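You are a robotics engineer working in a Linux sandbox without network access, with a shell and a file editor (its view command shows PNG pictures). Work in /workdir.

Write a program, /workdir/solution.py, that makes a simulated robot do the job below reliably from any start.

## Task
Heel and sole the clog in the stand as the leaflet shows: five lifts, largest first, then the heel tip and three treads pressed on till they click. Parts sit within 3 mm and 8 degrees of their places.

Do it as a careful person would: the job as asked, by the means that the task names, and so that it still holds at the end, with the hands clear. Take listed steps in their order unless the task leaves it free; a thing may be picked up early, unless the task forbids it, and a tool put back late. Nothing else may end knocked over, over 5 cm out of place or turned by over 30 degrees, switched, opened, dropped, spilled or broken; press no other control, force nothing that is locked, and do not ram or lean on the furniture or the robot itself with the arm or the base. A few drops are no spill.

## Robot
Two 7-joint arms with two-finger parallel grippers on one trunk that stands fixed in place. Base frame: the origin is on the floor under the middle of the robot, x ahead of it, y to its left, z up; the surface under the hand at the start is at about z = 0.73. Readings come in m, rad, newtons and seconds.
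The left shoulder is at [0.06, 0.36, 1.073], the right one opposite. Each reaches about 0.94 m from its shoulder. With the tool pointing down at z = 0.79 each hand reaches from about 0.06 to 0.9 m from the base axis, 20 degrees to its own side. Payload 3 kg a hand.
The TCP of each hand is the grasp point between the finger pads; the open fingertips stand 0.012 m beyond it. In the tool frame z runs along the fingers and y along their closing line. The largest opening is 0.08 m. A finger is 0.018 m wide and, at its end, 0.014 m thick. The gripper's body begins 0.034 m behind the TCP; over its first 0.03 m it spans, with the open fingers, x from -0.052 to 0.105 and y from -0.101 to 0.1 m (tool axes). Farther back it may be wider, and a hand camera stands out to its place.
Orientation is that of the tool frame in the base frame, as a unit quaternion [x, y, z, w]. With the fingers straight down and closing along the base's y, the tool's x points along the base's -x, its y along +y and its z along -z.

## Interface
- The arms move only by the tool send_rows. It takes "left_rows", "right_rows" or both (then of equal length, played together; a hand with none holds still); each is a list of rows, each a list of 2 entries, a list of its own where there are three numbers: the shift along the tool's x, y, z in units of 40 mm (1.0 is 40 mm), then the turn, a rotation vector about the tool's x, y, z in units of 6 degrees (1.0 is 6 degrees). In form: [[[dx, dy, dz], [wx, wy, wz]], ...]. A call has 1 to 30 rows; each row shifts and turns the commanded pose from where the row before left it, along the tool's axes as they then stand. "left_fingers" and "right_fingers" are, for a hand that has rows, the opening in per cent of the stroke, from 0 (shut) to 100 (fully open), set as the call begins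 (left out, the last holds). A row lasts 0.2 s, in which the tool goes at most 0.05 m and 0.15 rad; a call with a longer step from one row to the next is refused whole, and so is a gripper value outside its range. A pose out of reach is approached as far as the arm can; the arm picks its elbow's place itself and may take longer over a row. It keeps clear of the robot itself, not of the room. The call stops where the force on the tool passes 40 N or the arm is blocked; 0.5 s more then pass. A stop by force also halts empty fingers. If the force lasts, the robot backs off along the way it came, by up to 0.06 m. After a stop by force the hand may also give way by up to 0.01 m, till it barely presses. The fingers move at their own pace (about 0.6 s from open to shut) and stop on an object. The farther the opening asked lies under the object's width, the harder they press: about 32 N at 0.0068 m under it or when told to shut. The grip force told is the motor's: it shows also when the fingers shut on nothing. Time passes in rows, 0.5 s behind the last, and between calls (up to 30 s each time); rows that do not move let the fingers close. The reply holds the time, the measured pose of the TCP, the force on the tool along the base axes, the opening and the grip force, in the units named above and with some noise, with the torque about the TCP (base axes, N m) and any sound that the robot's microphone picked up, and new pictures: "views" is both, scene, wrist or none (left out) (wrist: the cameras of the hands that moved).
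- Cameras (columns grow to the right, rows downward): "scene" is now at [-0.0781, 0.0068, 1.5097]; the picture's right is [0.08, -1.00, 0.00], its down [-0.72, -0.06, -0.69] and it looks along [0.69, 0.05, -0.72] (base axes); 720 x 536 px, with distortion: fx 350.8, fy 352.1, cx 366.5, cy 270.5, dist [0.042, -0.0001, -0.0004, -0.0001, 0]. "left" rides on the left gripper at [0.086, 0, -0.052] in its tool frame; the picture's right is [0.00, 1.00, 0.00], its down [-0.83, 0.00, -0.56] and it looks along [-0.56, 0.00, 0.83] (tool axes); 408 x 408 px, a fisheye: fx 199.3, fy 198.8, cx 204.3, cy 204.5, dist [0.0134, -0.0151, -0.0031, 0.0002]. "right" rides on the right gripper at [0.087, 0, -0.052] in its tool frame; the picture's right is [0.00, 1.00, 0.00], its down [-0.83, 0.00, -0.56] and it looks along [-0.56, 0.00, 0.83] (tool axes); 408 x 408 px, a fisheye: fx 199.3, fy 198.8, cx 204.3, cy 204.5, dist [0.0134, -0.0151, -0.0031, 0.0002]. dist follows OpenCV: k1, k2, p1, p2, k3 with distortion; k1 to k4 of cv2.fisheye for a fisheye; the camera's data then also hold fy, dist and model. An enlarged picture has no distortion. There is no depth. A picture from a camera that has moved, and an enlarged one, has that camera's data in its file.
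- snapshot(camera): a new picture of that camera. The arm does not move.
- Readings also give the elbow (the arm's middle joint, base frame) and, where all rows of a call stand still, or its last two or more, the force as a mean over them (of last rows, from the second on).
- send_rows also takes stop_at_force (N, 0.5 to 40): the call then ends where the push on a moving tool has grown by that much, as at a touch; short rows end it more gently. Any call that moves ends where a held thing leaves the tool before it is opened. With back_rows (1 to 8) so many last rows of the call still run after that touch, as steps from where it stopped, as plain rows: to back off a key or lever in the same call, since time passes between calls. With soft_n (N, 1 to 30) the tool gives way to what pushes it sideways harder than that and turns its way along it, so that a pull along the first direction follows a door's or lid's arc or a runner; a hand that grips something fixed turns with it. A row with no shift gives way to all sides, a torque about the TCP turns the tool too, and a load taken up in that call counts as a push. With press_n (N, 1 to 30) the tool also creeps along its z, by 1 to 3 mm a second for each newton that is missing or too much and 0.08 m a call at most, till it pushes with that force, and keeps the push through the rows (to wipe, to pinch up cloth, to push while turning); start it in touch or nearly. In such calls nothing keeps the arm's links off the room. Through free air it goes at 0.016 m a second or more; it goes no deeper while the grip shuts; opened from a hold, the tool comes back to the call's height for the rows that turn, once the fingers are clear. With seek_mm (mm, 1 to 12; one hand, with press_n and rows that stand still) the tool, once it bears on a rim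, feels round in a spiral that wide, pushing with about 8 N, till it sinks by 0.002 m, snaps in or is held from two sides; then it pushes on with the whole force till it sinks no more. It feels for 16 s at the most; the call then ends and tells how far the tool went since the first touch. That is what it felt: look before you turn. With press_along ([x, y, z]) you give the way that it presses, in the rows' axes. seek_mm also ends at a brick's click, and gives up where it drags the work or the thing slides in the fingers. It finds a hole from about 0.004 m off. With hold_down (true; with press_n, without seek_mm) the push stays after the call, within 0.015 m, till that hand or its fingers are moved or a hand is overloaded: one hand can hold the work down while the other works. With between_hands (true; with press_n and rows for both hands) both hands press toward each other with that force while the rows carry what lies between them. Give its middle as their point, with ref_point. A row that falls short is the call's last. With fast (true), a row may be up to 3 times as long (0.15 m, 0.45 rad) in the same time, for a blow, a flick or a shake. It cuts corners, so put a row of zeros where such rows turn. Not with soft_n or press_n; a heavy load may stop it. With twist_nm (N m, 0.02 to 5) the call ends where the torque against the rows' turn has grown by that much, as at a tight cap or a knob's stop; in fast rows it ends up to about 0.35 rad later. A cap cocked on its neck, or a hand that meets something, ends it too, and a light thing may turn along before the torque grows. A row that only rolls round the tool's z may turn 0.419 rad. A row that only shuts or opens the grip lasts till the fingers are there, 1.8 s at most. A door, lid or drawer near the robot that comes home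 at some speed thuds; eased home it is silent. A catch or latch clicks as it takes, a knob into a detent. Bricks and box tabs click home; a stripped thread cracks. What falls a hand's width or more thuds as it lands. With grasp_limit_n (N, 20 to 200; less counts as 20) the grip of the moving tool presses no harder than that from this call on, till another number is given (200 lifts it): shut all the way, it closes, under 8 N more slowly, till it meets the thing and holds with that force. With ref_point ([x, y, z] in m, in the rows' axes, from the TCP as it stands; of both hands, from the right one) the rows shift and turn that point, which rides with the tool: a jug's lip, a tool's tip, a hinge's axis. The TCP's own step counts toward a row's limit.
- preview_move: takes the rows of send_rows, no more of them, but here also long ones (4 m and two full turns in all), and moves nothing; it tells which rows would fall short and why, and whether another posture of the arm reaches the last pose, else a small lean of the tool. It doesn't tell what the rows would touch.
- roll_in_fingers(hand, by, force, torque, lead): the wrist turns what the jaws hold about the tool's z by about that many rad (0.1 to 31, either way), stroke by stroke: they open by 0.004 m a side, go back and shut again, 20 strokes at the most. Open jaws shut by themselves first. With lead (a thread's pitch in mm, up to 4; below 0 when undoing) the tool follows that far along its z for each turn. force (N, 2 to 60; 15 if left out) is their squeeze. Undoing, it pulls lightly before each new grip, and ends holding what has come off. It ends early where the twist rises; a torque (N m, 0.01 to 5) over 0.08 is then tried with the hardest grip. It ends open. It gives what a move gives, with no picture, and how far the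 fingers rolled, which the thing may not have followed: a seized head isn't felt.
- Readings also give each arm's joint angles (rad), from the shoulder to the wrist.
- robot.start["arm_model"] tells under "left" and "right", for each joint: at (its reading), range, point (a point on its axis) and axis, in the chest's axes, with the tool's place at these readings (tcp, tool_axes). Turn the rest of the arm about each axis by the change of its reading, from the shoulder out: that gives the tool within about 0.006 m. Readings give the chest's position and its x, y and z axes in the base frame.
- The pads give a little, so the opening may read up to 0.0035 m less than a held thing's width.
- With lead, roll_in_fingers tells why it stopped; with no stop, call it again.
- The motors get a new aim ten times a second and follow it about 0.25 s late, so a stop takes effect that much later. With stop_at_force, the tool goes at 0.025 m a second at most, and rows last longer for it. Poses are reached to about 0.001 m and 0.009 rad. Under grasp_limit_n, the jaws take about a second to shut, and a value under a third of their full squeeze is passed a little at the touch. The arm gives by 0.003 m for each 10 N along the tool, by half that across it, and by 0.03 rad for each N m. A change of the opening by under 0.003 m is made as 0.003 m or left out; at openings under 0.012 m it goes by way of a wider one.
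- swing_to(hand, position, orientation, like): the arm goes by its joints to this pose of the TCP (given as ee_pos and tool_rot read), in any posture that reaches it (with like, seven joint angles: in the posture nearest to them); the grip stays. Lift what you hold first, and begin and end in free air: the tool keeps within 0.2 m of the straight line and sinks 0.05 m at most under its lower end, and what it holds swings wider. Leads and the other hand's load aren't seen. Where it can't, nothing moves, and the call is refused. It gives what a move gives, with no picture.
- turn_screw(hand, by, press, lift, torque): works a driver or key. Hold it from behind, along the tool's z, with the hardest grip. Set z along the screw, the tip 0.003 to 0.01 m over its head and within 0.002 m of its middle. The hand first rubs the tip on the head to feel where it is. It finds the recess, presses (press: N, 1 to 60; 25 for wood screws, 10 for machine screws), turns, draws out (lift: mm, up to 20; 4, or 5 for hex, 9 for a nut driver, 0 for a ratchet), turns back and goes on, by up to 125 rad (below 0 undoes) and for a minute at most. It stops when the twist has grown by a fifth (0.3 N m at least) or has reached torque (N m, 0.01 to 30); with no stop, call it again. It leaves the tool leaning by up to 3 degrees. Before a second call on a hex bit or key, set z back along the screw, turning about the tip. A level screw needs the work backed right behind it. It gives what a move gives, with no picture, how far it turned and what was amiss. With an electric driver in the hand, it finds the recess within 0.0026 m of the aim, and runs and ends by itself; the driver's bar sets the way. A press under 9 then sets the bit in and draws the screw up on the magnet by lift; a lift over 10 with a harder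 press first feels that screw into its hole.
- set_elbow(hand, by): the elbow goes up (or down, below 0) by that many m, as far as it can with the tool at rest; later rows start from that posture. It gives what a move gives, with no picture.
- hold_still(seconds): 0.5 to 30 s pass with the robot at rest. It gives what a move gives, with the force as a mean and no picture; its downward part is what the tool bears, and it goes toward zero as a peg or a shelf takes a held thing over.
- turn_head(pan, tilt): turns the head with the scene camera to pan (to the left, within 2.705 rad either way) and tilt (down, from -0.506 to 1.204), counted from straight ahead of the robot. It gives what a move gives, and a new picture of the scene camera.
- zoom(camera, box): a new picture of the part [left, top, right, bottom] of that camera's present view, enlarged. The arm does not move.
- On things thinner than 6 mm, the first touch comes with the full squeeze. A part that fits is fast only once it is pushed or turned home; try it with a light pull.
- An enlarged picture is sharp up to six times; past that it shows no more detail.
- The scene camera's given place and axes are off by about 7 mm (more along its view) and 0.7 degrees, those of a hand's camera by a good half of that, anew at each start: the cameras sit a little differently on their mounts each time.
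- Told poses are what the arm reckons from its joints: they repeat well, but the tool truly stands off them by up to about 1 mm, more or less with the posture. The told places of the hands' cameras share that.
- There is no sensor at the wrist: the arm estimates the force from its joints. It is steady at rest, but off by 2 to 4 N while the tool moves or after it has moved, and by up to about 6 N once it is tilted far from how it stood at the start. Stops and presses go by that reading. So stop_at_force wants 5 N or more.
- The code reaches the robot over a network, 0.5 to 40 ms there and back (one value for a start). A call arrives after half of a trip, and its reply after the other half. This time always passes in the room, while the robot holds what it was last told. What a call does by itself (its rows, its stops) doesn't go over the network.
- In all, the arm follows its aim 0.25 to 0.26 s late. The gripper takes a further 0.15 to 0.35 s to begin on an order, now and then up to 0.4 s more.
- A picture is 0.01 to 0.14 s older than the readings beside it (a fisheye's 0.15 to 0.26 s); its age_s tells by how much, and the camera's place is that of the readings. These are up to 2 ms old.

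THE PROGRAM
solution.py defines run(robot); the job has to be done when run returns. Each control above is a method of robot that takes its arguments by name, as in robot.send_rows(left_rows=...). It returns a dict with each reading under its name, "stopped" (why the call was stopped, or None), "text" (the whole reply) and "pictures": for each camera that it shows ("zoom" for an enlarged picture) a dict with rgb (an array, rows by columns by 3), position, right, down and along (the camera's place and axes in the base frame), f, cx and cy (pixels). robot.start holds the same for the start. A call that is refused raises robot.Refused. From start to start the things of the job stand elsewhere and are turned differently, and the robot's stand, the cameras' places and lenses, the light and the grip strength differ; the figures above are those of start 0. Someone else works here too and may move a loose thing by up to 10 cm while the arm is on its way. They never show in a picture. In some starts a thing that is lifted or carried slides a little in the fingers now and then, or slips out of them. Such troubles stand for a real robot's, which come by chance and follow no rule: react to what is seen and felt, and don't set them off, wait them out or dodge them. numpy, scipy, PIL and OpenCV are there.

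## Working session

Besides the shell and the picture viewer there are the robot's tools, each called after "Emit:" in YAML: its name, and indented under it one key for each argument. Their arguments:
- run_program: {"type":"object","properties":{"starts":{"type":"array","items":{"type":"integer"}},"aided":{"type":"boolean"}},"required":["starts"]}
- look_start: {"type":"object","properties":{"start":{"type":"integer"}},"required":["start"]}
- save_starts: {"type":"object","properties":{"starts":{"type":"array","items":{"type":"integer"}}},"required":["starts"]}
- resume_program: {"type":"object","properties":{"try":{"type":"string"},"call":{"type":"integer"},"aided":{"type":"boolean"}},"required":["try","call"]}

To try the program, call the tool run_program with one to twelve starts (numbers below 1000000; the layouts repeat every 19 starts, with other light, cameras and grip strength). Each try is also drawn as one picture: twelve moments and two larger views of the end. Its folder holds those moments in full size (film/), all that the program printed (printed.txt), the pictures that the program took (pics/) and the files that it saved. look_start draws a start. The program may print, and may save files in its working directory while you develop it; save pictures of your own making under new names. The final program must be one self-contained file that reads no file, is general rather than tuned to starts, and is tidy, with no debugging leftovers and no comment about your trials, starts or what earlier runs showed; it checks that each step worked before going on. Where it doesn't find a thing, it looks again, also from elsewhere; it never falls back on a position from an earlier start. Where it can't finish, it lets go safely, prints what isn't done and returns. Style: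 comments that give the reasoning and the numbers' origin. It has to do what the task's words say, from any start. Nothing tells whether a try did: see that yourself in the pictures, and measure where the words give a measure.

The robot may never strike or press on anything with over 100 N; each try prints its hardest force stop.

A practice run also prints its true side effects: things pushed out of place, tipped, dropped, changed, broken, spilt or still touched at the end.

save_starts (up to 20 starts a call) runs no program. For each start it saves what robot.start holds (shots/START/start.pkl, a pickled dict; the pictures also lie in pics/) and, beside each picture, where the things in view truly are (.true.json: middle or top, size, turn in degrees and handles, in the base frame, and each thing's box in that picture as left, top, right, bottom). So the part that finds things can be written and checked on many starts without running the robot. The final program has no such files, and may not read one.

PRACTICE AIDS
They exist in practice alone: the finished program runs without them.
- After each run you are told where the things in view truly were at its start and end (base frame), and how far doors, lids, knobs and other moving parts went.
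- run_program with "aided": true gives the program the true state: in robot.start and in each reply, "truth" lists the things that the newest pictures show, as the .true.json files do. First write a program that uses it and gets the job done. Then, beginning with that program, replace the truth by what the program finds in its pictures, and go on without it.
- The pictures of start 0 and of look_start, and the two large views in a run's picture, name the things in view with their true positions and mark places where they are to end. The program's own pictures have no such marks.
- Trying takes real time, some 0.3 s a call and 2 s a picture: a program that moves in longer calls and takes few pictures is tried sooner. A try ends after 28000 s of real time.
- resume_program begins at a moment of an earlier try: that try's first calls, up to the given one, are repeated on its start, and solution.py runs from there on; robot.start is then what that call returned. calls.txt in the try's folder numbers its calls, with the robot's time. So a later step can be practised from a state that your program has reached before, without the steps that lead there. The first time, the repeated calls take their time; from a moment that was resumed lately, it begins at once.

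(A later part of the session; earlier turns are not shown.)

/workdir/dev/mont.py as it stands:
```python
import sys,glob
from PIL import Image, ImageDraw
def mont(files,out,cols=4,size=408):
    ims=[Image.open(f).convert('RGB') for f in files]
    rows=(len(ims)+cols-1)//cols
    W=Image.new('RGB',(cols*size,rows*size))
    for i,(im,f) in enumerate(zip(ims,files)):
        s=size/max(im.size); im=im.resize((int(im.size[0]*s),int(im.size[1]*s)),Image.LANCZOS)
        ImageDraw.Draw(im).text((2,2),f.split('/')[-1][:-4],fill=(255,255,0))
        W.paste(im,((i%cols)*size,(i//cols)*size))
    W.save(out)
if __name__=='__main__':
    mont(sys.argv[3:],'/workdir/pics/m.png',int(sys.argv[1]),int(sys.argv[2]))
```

Emit:
run_program:
  starts: [0]
  aided: true

```text
start 0: the program ran to its end; ended at 175 s after 164 calls; force stops 0; side effects: none; picture: runs/007_start0/film.png
truly, at the start (base frame, m): largest heel lift middle [0.71, 0.223, 0.741], turned -82.0 degrees; large heel lift middle [0.543, 0.323, 0.74], turned 98.0 degrees; medium heel lift middle [0.611, 0.227, 0.741], turned -51.0 degrees; small heel lift middle [0.733, 0.031, 0.741], turned -156.0 degrees; smallest heel lift middle [0.741, 0.381, 0.741], turned -8.0 degrees; black heel tip middle [0.783, 0.25, 0.741], turned -10.0 degrees; ball tread middle [0.529, -0.12, 0.738], turned 88.0 degrees; front tread middle [0.665, -0.302, 0.741], turned -161.0 degrees; toe plate middle [0.657, -0.158, 0.741], turned 101.0 degrees; unfinished wooden clog middle [0.625, 0.03, 0.792], turned -90.0 degrees; iron shoe stand middle [0.625, 0.03, 0.774], turned -90.0 degrees; finished wooden clog middle [0.752, -0.195, 0.778], turned -90.0 degrees; teal work mat middle [0.68, 0.03, 0.733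], turned -90.0 degrees
truly, at the end (base frame, m): largest heel lift middle [0.71, 0.223, 0.741], turned -82.0 degrees; large heel lift middle [0.543, 0.323, 0.74], turned 98.0 degrees; medium heel lift middle [0.611, 0.227, 0.741], turned -51.0 degrees; small heel lift middle [0.733, 0.031, 0.741], turned -156.0 degrees; smallest heel lift middle [0.741, 0.381, 0.741], turned -8.0 degrees; black heel tip middle [0.783, 0.25, 0.741], turned -10.0 degrees; ball tread middle [0.529, -0.12, 0.738], turned 88.0 degrees; front tread middle [0.665, -0.302, 0.741], turned -161.0 degrees; toe plate middle [0.657, -0.158, 0.741], turned 101.0 degrees; unfinished wooden clog middle [0.625, 0.03, 0.792], turned -90.0 degrees; iron shoe stand middle [0.625, 0.03, 0.774], turned -90.0 degrees; teal work mat middle [0.68, 0.03, 0.733], turned -90.0 degrees; finished wooden clog middle [0.752, -0.195, 0.778], turned -90.0 degrees; clog leaflet middle [0.96, 0.01, 0.863], turned -93.0 degrees
```

```bash
cd /workdir; ls runs/007*; python3 dev/mont.py 7 260 $(ls runs/007_start0/pics/*.png | grep -v /000_ )
```

```text
calls.txt
film
film.png
geo.pkl
pics
printed.txt
solution.py
```

View /workdir/pics/m.png

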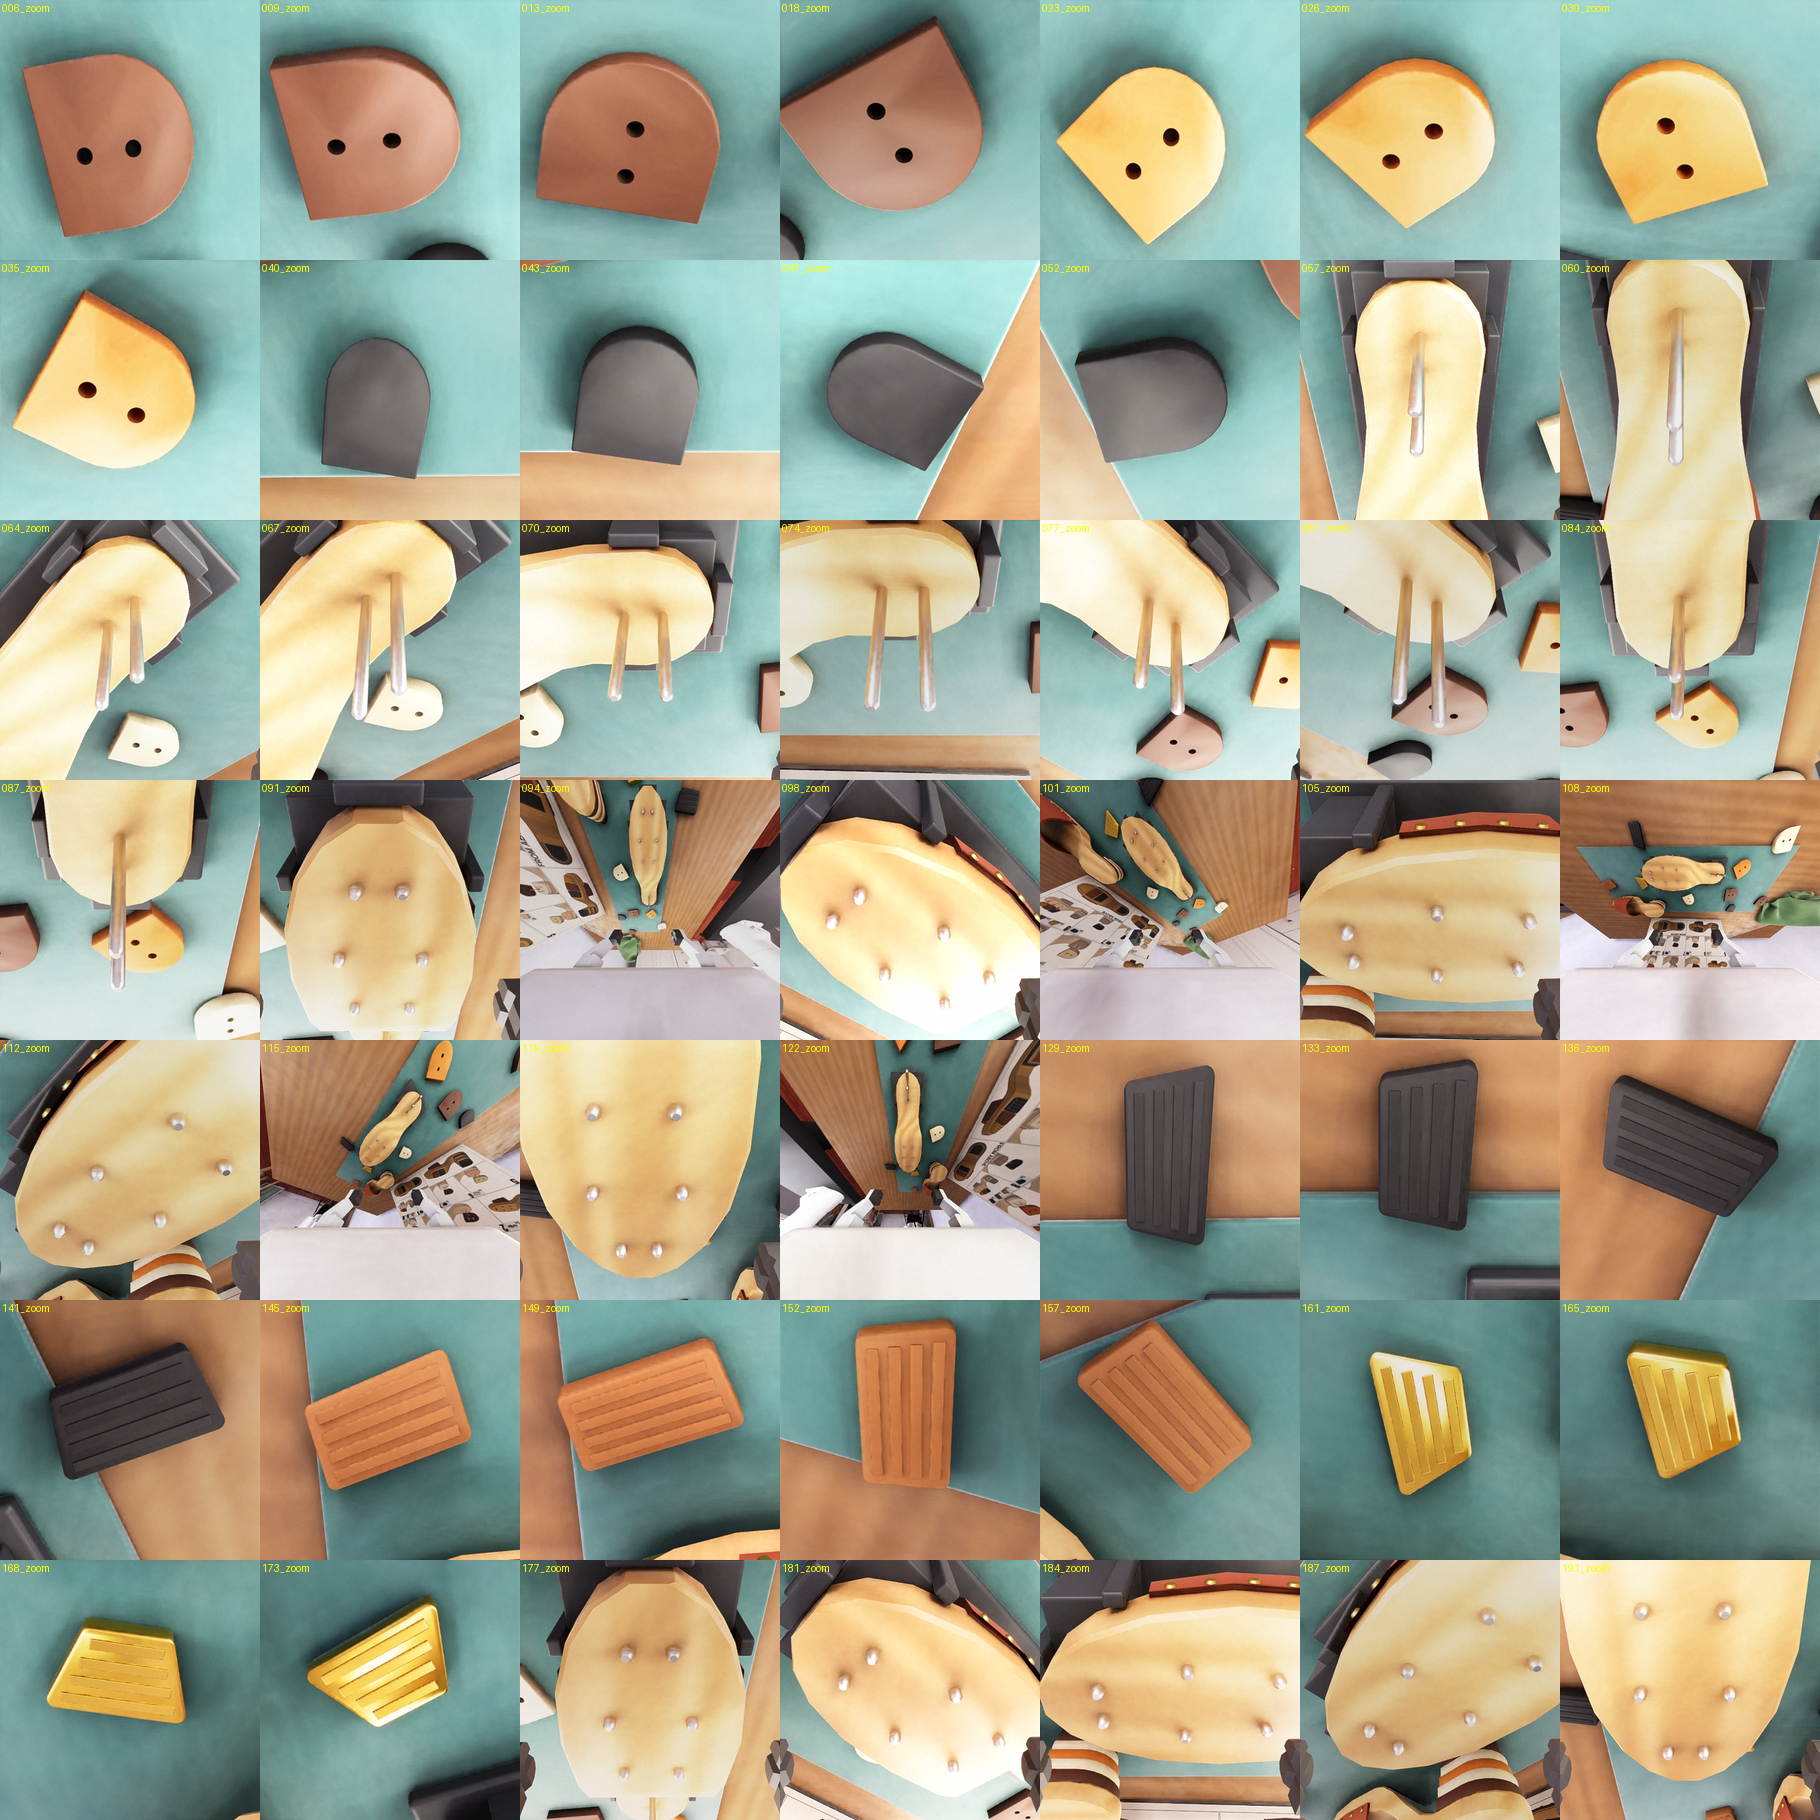

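```bash
cd /workdir; cat > dev/geo.py <<'E'
import numpy as np, cv2, pickle
from scipy.spatial.transform import Rotation as Rot
from scipy.optimize import least_squares
def pose(v):
    T=np.eye(4); T[:3,:3]=Rot.from_rotvec(np.radians(v[3:6])).as_matrix(); T[:3,3]=v[:3]; return T
def ap(T,P): return P@T[:3,:3].T+T[:3,3]
class V:
    def __init__(s,p):
        s.p=p; s.T=np.eye(4); s.T[:3,:3]=Rot.from_matrix(np.array([p['right'],p['down'],p['along']]).T).as_matrix(); s.T[:3,3]=np.array(p['position'])*1000
        s.rgb=p['rgb']; s.im=cv2.GaussianBlur(cv2.cvtColor(p['rgb'].astype(np.float32)/255,cv2.COLOR_RGB2Lab),(0,0),0.8)
    def proj(s,P,e,off=0):
        c=ap(np.linalg.inv(s.T@pose(e)),P); return np.c_[s.p['cx']+s.p['f']*c[:,0]/c[:,2],s.p['cy']+s.p['f']*c[:,1]/c[:,2]]+off
    def eye(s,e): return (s.T@pose(e))[:3,3]
    def bp(s,uv,e,z):
        T=s.T@pose(e); d=T[:3,:3]@np.array([(uv[0]-s.p['cx'])/s.p['f'],(uv[1]-s.p['cy'])/s.p['f'],1]); return T[:3,3]+d*(z-T[2,3])/d[2]
def search(im,u,n,r,w=(1,1,1)):
    k=np.arange(-r-1,r+2); t=n[:,::-1]*[1,-1]; pr=0
    for a in (-1.5,0,1.5):
        g=(u+a*t)[:,None]+k[None,:,None]*n[:,None]
        pr=pr+cv2.remap(im,g[...,0].astype(np.float32),g[...,1].astype(np.float32),cv2.INTER_LINEAR,borderMode=cv2.BORDER_REPLICATE)/3
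    g=np.linalg.norm((pr[:,2:]-pr[:,:-2])*w,axis=2)/2; kk=k[1:-1]
    pk=np.zeros_like(g,bool); pk[:,1:-1]=(g[:,1:-1]>=g[:,2:])&(g[:,1:-1]>g[:,:-2])
    sc=pk*g*np.exp(-.5*(kk/(r*.7))**2); i=np.clip(sc.argmax(1),1,len(kk)-2); j=np.arange(len(u))
    a,b,c=g[j,i-1],g[j,i],g[j,i+1]
    d=kk[i]+np.clip(.5*(a-c)/np.minimum(a-2*b+c,-1e-6),-.5,.5)
    return d,b*(sc.max(1)>0)
def unit(v): return v/np.linalg.norm(v,axis=-1,keepdims=True)
def prism(q,n,h,r,eye):
    N=np.c_[n,np.zeros(len(n))]; t=np.cross([0,0,1.],N); q3=np.c_[q-r*n,np.zeros(len(n))]
    facing=((eye-q3)*N).sum(1)>r
    q3[:,2]=np.where(facing,r,h-r)
    m=unit(np.cross(t,eye-q3)); m*=np.sign((m*N).sum(1))[:,None]
    return q3+r*m,t
def dee(R,F):
    a=np.radians(np.linspace(92,268,40)); s=np.linspace(.03,.93,14); w=np.linspace(-.93,.93,26)
    q=np.r_[R*np.c_[np.cos(a),np.sin(a)],np.c_[s*F,s*0+R],np.c_[s*F,s*0-R],np.c_[w*0+F,w*R]]
    n=np.r_[np.c_[np.cos(a),np.sin(a)],np.tile([0,1],(14,1)),np.tile([0,-1],(14,1)),np.tile([1,0],(26,1))]
    return q,n
def trap(L,a,b):
    c=np.array([[-L/2,-a/2],[L/2,-b/2],[L/2,b/2],[-L/2,a/2]]); Q=[];N=[]
    for i in range(4):
        p,q=c[i],c[(i+1)%4]; t=unit(q-p); k=14 if i%2==0 else 24; e=.17 if i%2==0 else .12
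        Q.append(p+np.linspace(e,1-e,k)[:,None]*(q-p)); N.append(np.tile([t[1],-t[0]],(k,1)))
    return np.vstack(Q),np.vstack(N)
def ring(c,r,k=16):
    a=np.arange(k)*2*np.pi/k; return np.array(c)+r*np.c_[np.cos(a),np.sin(a),0*a],np.c_[-np.sin(a),np.cos(a),0*a]
def fit(x,items,prior,ranges,draw=None,w=(1,1,1)):
    """items: list of (view, fn(x)->(P,T,e))"""
    x0,sg=prior; x=np.array(x,float)
    for r in ranges:
        obs=[]
        for v,fn in items:
            P,T,e=fn(x); u=v.proj(P,e); t=unit(v.proj(P+.1*T,e)-u); n=t[:,::-1]*[1,-1]
            d,s=search(v.im,u,n,r,w); ok=(s>1)&(u.min(1)>4)&(u.max(1)<403)
            obs.append((u+d[:,None]*n,n,ok*np.minimum(1,s/5)))
        def res(x):
            o=[]
            for (v,fn),(g,n,ww) in zip(items,obs):
                P,T,e=fn(x); o.append(((v.proj(P,e)-g)*n).sum(1)*ww)
            return np.concatenate(o)
        for it in range(2):
            r0=res(x); J=np.array([(res(x+1e-3*np.eye(len(x))[i])-r0)/1e-3 for i in range(len(x))]).T
            dx=np.zeros(len(x))
            for k in range(6):
                W=1/(1+((r0+J@dx)/max(r/4,.7))**2)
                dx=-np.linalg.solve(J.T@(J*W[:,None])+np.diag(1/sg**2),J.T@(W*r0)+(x-x0)/sg**2)
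            x=x+dx
    r0=res(x)
    ims=[]
    for (v,fn),(g,n,ww) in zip(items,obs):
        P,T,e=fn(x); u=v.proj(P,e); im=v.rgb.copy()
        for a,b in zip(u,ww): cv2.circle(im,(int(round(a[0]*8)),int(round(a[1]*8))),8,(255,0,0) if b>0 else (0,0,255),-1,cv2.LINE_AA,3)
        ims.append(im)
    return x,np.median(abs(r0[r0!=0])),ims
def sheet(ims,cols,out='/workdir/pics/m.png',s=1):
    ims=list(ims)+[ims[0]*0]*(-len(ims)%cols)
    W=np.vstack([np.hstack(ims[i:i+cols]) for i in range(0,len(ims),cols)])
    cv2.imwrite(out,cv2.resize(W,None,fx=s,fy=s,interpolation=cv2.INTER_AREA)[...,::-1])
E
cat > dev/g1.py <<'E'
from geo import *
D=pickle.load(open('/workdir/runs/007_start0/geo.pkl','rb'))
np.set_printoptions(precision=2,suppress=True,linewidth=160)
L=[(n,V(p)) for n,s,p,_,_ in D if s=='left']
truth={'largest heel lift':(710,223,-82,29),'medium heel lift':(611,227,-51,25),'black heel tip':(783,250,-10,19)}
# x: cam(6), per part pose(x,y,z,yaw), R ; F,h1,h2,r1,r2,h,edge r
x=[0]*6
for n,(a,b,yaw,R) in truth.items():
    o=(R-26)/2; x+=[a+o*np.cos(np.radians(yaw)),b+o*np.sin(np.radians(yaw)),736,yaw,R]
x+=[26,14,-2,2.7,2.7,10,.5]; x=np.array(x,float)
def mk(v,i):
    def fn(x):
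        p=x[6+5*i:11+5*i]; F,h1,h2,r1,r2,h,r=x[21:]; T=pose([p[0],p[1],p[2],0,0,p[3]]); e=x[:6]
        P,t=prism(*dee(p[4],F),h,r,ap(np.linalg.inv(T),v.eye(e)))
        if i<2:
            for c,rr in ((h1,r1),(h2,r2)):
                a,b=ring([c,0,h],rr); P=np.r_[P,a]; t=np.r_[t,b]
        return ap(T,P),t@T[:3,:3].T,e
    return fn
items=[(v,mk(v,list(truth).index(n))) for n,v in L if n in truth]
sg=np.array([5]*3+[1]*3+[2,2,2,2,2]*3+[2,5,5,1,1,1,.5])
x,m,ims=fit(x,items,(x.copy(),sg),[30,25,20,12,8,5,3,3])
print(m,x[:6],x[6:21].reshape(3,5),x[21:],sep='\n'); sheet(ims,4,s=.75)
E
cd dev; python3 g1.py
```

```text
0.1815789239471841
[ 4.92 -0.35  3.54  0.25  0.08  0.14]
[[709.51 221.32 736.07 -82.08  28.88]
 [610.66 227.05 735.97 -50.87  25.01]
 [778.75 250.68 736.28  -9.64  18.95]]
[25.84  8.02 -7.08  0.    2.87  9.85  0.55]
```

View /workdir/pics/m.png

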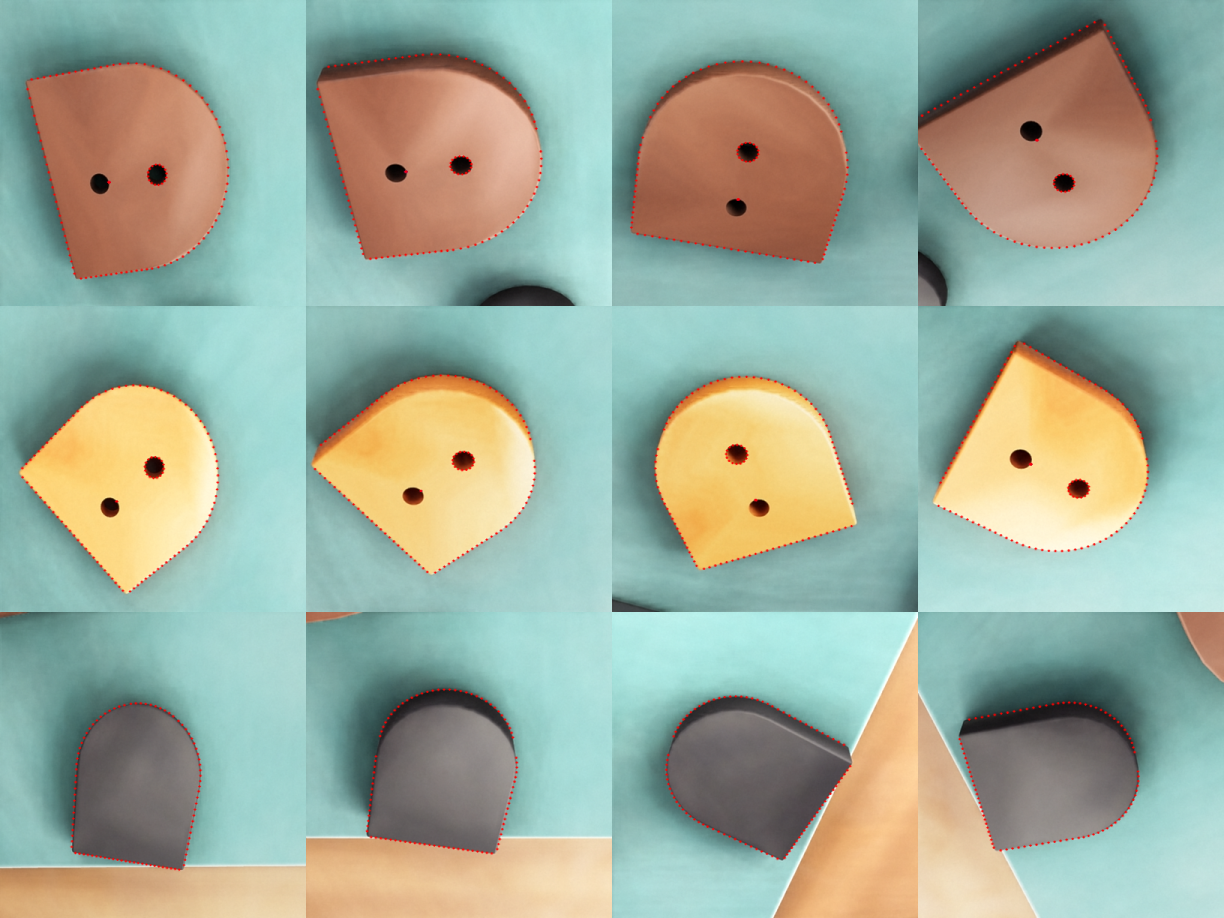

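```bash
cd /workdir/dev; sed -i 's/x+=\[26,14,-2,2.7,2.7,10,.5\]/x[:6]=[4.92,-.35,3.54,.25,.08,.14]; x+=[26,11,-7,2.87,2.87,10,.5]/; s/\[30,25,20,12,8,5,3,3\]/[10,8,5,3,3]/' g1.py; python3 g1.py
cat > g2.py <<'E'
from geo import *
D=pickle.load(open('/workdir/runs/007_start0/geo.pkl','rb'))
np.set_printoptions(precision=2,suppress=True,linewidth=160)
L=[(n,V(p)) for n,s,p,_,_ in D if s=='right']
truth={'ball tread':(529,-120,733.5,88,50,58),'front tread':(665,-302,736,-161,58,56),'toe plate':(657,-158,736,101,50,30)}
x=[0]*6
for n,(a,b,z,yaw,w0,w1) in truth.items(): x+=[a,b,z,0,0,yaw,30,w0,w1]
x+=[10,1.]; x=np.array(x,float)
def mk(v,i):
    def fn(x):
        p=x[6+9*i:15+9*i]; h,r=x[33:]; T=pose([p[0],p[1],p[2],p[3],p[4],0])@pose([0,0,0,0,0,p[5]]); e=x[:6]
        P,t=prism(*trap(*p[6:]),h,r,ap(np.linalg.inv(T),v.eye(e)))
        return ap(T,P),t@T[:3,:3].T,e
    return fn
items=[(v,mk(v,list(truth).index(n))) for n,v in L if n in truth]
sg=np.array([5]*3+[1]*3+[2,2,2,10,10,2,1,3,3]+[2,2,.1,.01,.01,2,1,3,3]*2+[1,.5])
x,m,ims=fit(x,items,(x.copy(),sg),[30,25,20,12,8,5,3,3])
print(m,x[:6],x[6:33].reshape(3,9),x[33:],sep='\n'); sheet(ims,4,s=.75)
E
python3 g2.py; cd ..; python3 - <<'E'
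import cv2,numpy as np
a=[cv2.imread('/workdir/runs/007_start0/pics/%s_zoom.png'%k) for k in ('091','119','074','184')]
b=[a[0][150:230,120:240],a[1][90:170,90:210],a[2][230:310,120:240],a[3][180:260,60:180]]
cv2.imwrite('/workdir/pics/m2.png',cv2.resize(np.hstack(b),None,fx=3.5,fy=3.5,interpolation=cv2.INTER_CUBIC))
E
```

```text
0.17280063294324816
[ 5.   -0.4   3.62  0.25  0.06  0.12]
[[709.52 221.32 735.93 -82.06  28.89]
 [610.67 227.05 735.83 -50.86  25.01]
 [778.75 250.69 736.15  -9.64  18.96]]
[25.84 10.92 -7.09  2.86  2.87  9.93  0.61]
0.2531110040858804
[ -0.98   2.42 -21.04  -1.44   0.99  -0.99]
[[ 526.01 -120.66  736.64    0.16   -7.21   89.25   30.75   52.96   65.29]
 [ 662.02 -302.25  735.79    0.     -0.   -159.11   37.23   67.96   60.51]
 [ 654.82 -158.15  736.2     0.     -0.    102.33   34.83   58.21   32.79]]
[4.68 2.94]
```

View /workdir/pics/m.png

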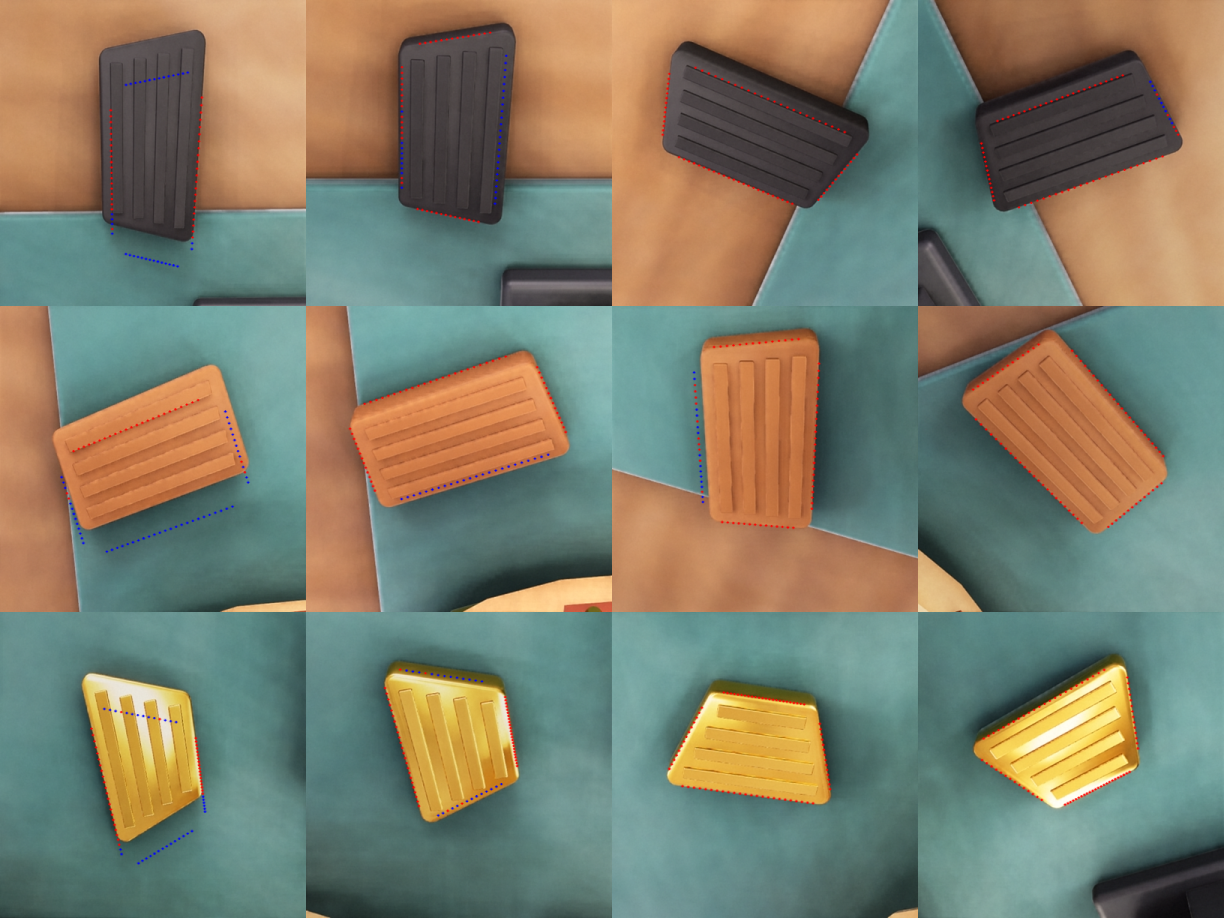

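View /workdir/pics/m2.png

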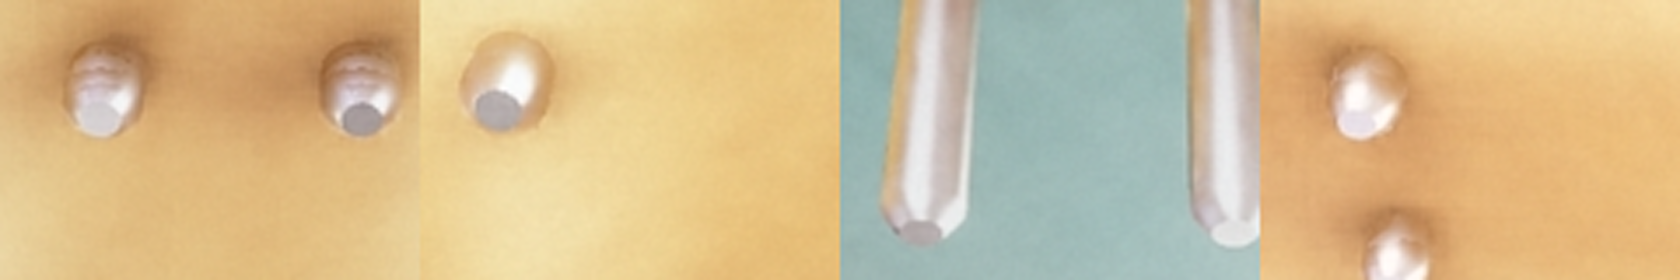

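```bash
cd /workdir/dev; python3 - <<'E'
s=open('g2.py').read()
s=s.replace("x,m,ims=fit(x,items,(x.copy(),sg),[30,25,20,12,8,5,3,3])","""s1=np.array([5]*3+[.3]*3+[.3,.3,.1,.01,1,.5,.01,.01,.01]*3+[.01,.01]); x[10]=-7
x0=x.copy()
x,m,ims=fit(x,items,(x0,s1),[60,60,50,40,30,20,12,8]); print(x[:6])
x,m,ims=fit(x,items,(x0,sg),[12,8,5,3,3])""")
open('g2.py','w').write(s)
E
python3 g2.py
cat > g3.py <<'E'
from geo import *
D=pickle.load(open('/workdir/runs/007_start0/geo.pkl','rb'))
np.set_printoptions(precision=2,suppress=True,linewidth=160)
e=np.array([5,-.4,3.62,.25,.06,.12])
L=[V(p) for n,s,p,_,_ in D if s=='left' and n in('pins','studs')]
def tri(obs):
    f=lambda P: np.concatenate([L[i].proj(P[None],e)[0]-np.array(uv)*408/260 for i,uv in obs]); r=least_squares(f,[625,50,800]); return r.x,abs(r.fun).max()
print(tri([(4,(615-520,696-520)),(2,(102,706-520)),(6,(1140-1040,684-520))]))
print(tri([(4,(667-520,697-520)),(2,(137,679-520)),(6,(1177-1040,710-520))]))
print(tri([(4,(625-520,613-520)),(2,(107,622-520)),(6,(1148-1040,600-520))]))
for a,b in [((355-260,895-780),(656-520,1253-1040)),((402-260,895-780),(621-520,1253-1040)),((338-260,963-780),(682-520,1196-1040)),((423-260,963-780),(593-520,1196-1040)),((354-260,1011-780),(675-520,1114-1040)),((409-260,1011-780),(593-520,1114-1040))]:
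    print(tri([(10,a),(14,b)]))
E
python3 g3.py
```

```text
[ 1.43  6.24  1.76 -0.47  0.04  0.42]
0.16354055416643698
[ 1.94  4.45  3.06 -0.93 -0.09  0.28]
[[ 527.62 -120.55  733.39   -1.28   -6.72   87.55   30.05   46.01   58.22]
 [ 663.22 -301.93  735.87   -0.     -0.   -160.7    30.01   57.94   51.94]
 [ 655.19 -158.21  736.12    0.     -0.    100.66   29.79   49.84   27.97]]
[9.53 0.84]
(array([624.81, 107.73, 830.54]), np.float64(0.5326511090785289))
(array([624.75, 125.53, 830.73]), np.float64(1.2754242822281299))
(array([624.04, 107.02, 773.59]), np.float64(2.1873747352294117))
(array([632.37, -66.47, 829.21]), np.float64(1.3186473620574475))
(array([616.58, -66.43, 829.14]), np.float64(0.17017961126504133))
(array([641.65, -32.35, 829.24]), np.float64(0.5270042168838103))
(array([607.69, -32.33, 829.17]), np.float64(1.4877244422682452))
(array([637.53,   1.88, 828.68]), np.float64(0.7440958019213326))
(array([611.77,   1.93, 828.69]), np.float64(0.16665941885273128))
```

View /workdir/pics/m.png

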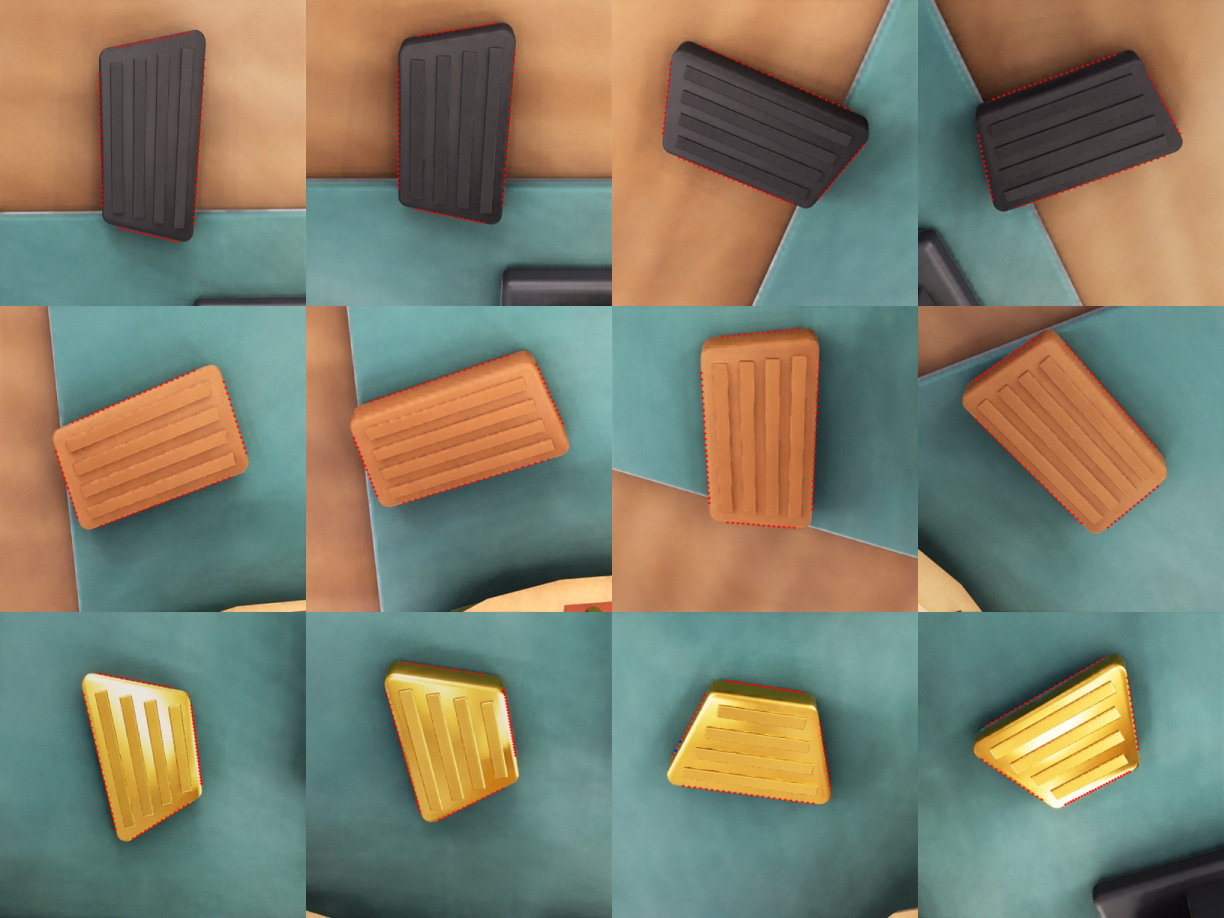

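```bash
cd /workdir/dev; cat > g4.py <<'E'
from geo import *
D=pickle.load(open('/workdir/runs/007_start0/geo.pkl','rb'))
np.set_printoptions(precision=2,suppress=True,linewidth=160)
e=np.array([5,-.4,3.62,.25,.06,.12])
L=[(n,V(p)) for n,s,p,_,_ in D if s=='left' and n in('pins','studs')]
def post(c,z0,z1,r,rt,ch,eye):
    d=unit((eye-np.r_[c,0])*[1,1,0]); s=np.cross([0,0,1.],d); P=[];T=[]
    zs=np.linspace(z0+.5,z1-ch-.3,max(3,int((z1-z0)/4)))
    for k in (-1,1):
        P.append(np.r_[c,0]+k*r*s+zs[:,None]*[0,0,1.]); T.append(np.tile([0,0,1.],(len(zs),1)))
    a,b=ring(np.r_[c,z1],rt,12); P.append(a);T.append(b)
    an=np.radians(np.linspace(-60,60,5)); P.append(np.r_[c,z0]+r*(np.cos(an)[:,None]*d+np.sin(an)[:,None]*s)); T.append(-np.sin(an)[:,None]*d+np.cos(an)[:,None]*s)
    return np.vstack(P),np.vstack(T)
x=np.array([624.7,30,-90, -95.5,-77.7,775,830.5, 28,62,96,13,17,8,824.5,829.5, 2.4,1.2,2.4,1.2]+list(e))
def mk(n,v):
    def fn(x):
        T=pose([x[0],x[1],0,0,0,x[2]]); e=x[19:]; eye=ap(np.linalg.inv(T),v.eye(e))
        if n=='pins': o=[post([a,0],x[5],x[6],x[15],x[16],2,eye) for a in x[3:5]] if 0 else [post([a,0],775+1e-9*x[5],x[6],x[15],x[16],2,eye) for a in x[3:5]]
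        else: o=[post([a,k*b],x[13],x[14],x[17],x[18],2,eye) for a,b in zip(x[7:10],x[10:13]) for k in(-1,1)]
        P=np.vstack([a for a,b in o]); t=np.vstack([b for a,b in o])
        return ap(T,P),t@T[:3,:3].T,e
    return fn
import geo
sg=np.array([2,.01,1]+[2]*12+[.3]*4+[.3,.3,.3,.03,.03,.03])
x[6]=830.6
x,m,ims=fit(x,[(v,mk(n,v)) for n,v in L],(x.copy(),sg),[4,4,3,3,3])
print(m,x[:3],x[3:7],x[7:15],x[15:19],x[19:],sep='\n')
def ortho(v,z,xr,yr,s=5):
    X,Y=np.meshgrid(np.arange(xr[0],xr[1],1/s),np.arange(yr[0],yr[1],1/s)); T=pose([x[0],x[1],0,0,0,x[2]])
    u=v.proj(ap(T,np.c_[X.ravel(),Y.ravel(),X.ravel()*0+z]),x[19:]).astype(np.float32).reshape(*X.shape,2)
    im=cv2.remap(v.rgb,u[...,0],u[...,1],cv2.INTER_CUBIC)
    for a in range(int(np.ceil(xr[0]/10))*10,xr[1],10):
        cv2.line(im,((a-xr[0])*s,0),((a-xr[0])*s,im.shape[0]),(0,0,255),1); cv2.putText(im,str(a),((a-xr[0])*s+1,12),0,.4,(255,0,0))
    for a in range(int(np.ceil(yr[0]/10))*10,yr[1],10):
        cv2.line(im,(0,(a-yr[0])*s),(im.shape[1],(a-yr[0])*s),(0,0,255),1); cv2.putText(im,str(a),(1,(a-yr[0])*s-1),0,.4,(255,0,0))
    return im
sheet([ortho(L[14][1],825,(-10,130),(-50,50)),ortho(L[12][1],825,(-10,130),(-50,50)),ortho(L[4][1],775,(-140,0),(-50,50)),ortho(L[8][1],775,(-140,0),(-50,50))],2)
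sheet([ims[i] for i in (0,2,4,5,10,12,13,14)],4,'/workdir/pics/m2.png')
E
python3 g4.py
```

```text
Traceback (most recent call last):
  File "/workdir/dev/g4.py", line 26, in <module>
    x,m,ims=fit(x,[(v,mk(n,v)) for n,v in L],(x.copy(),sg),[4,4,3,3,3])
            ~~~^^^^^^^^^^^^^^^^^^^^^^^^^^^^^^^^^^^^^^^^^^^^^^^^^^^^^^^^
  File "/workdir/dev/geo.py", line 62, in fit
    r0=res(x); J=np.array([(res(x+1e-3*np.eye(len(x))[i])-r0)/1e-3 for i in range(len(x))]).T
  File "/workdir/dev/geo.py", line 59, in res
    P,T,e=fn(x); o.append(((v.proj(P,e)-g)*n).sum(1)*ww)
                            ~~~~~~~~~~~^~
ValueError: operands could not be broadcast together with shapes (90,2) (86,2) 
```

View /workdir/pics/m.png

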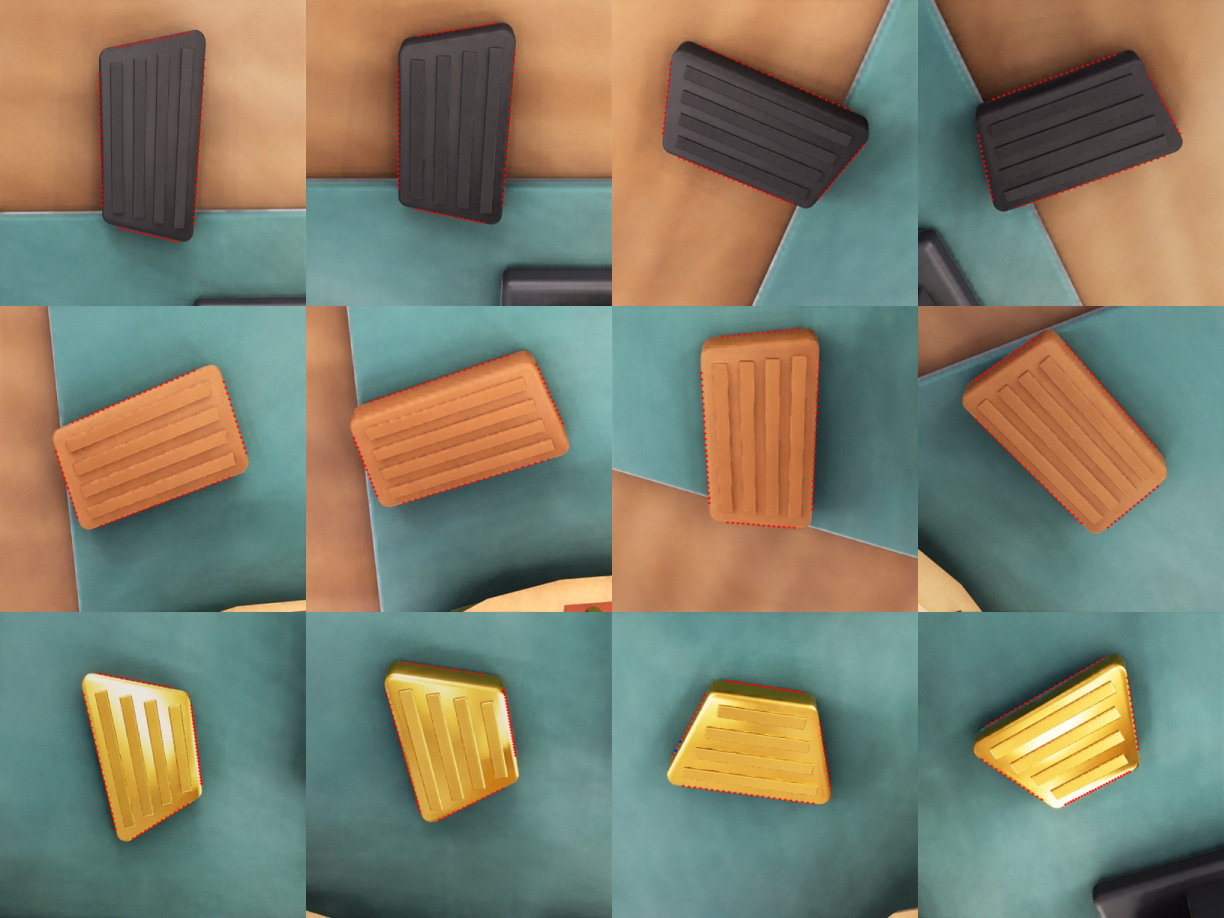

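```bash
cd /workdir/dev; sed -i 's|max(3,int((z1-z0)/4))|(14 if z1-z0>20 else 3)|; s/if n==.pins.: o=.*/if n=="pins": o=[post([a,0],x[5],x[6],x[15],x[16],2,eye) for a in x[3:5]]/' g4.py; python3 g4.py
```

```text
0.2778495226828934
[624.62  30.   -90.02]
[-95.48 -77.51 775.7  831.73]
[ 28.36  62.38  96.39  13.    17.01   8.01 824.9  830.67]
[2.46 1.29 2.01 1.29]
[ 5.06 -0.2   3.85  0.26  0.04  0.12]
```

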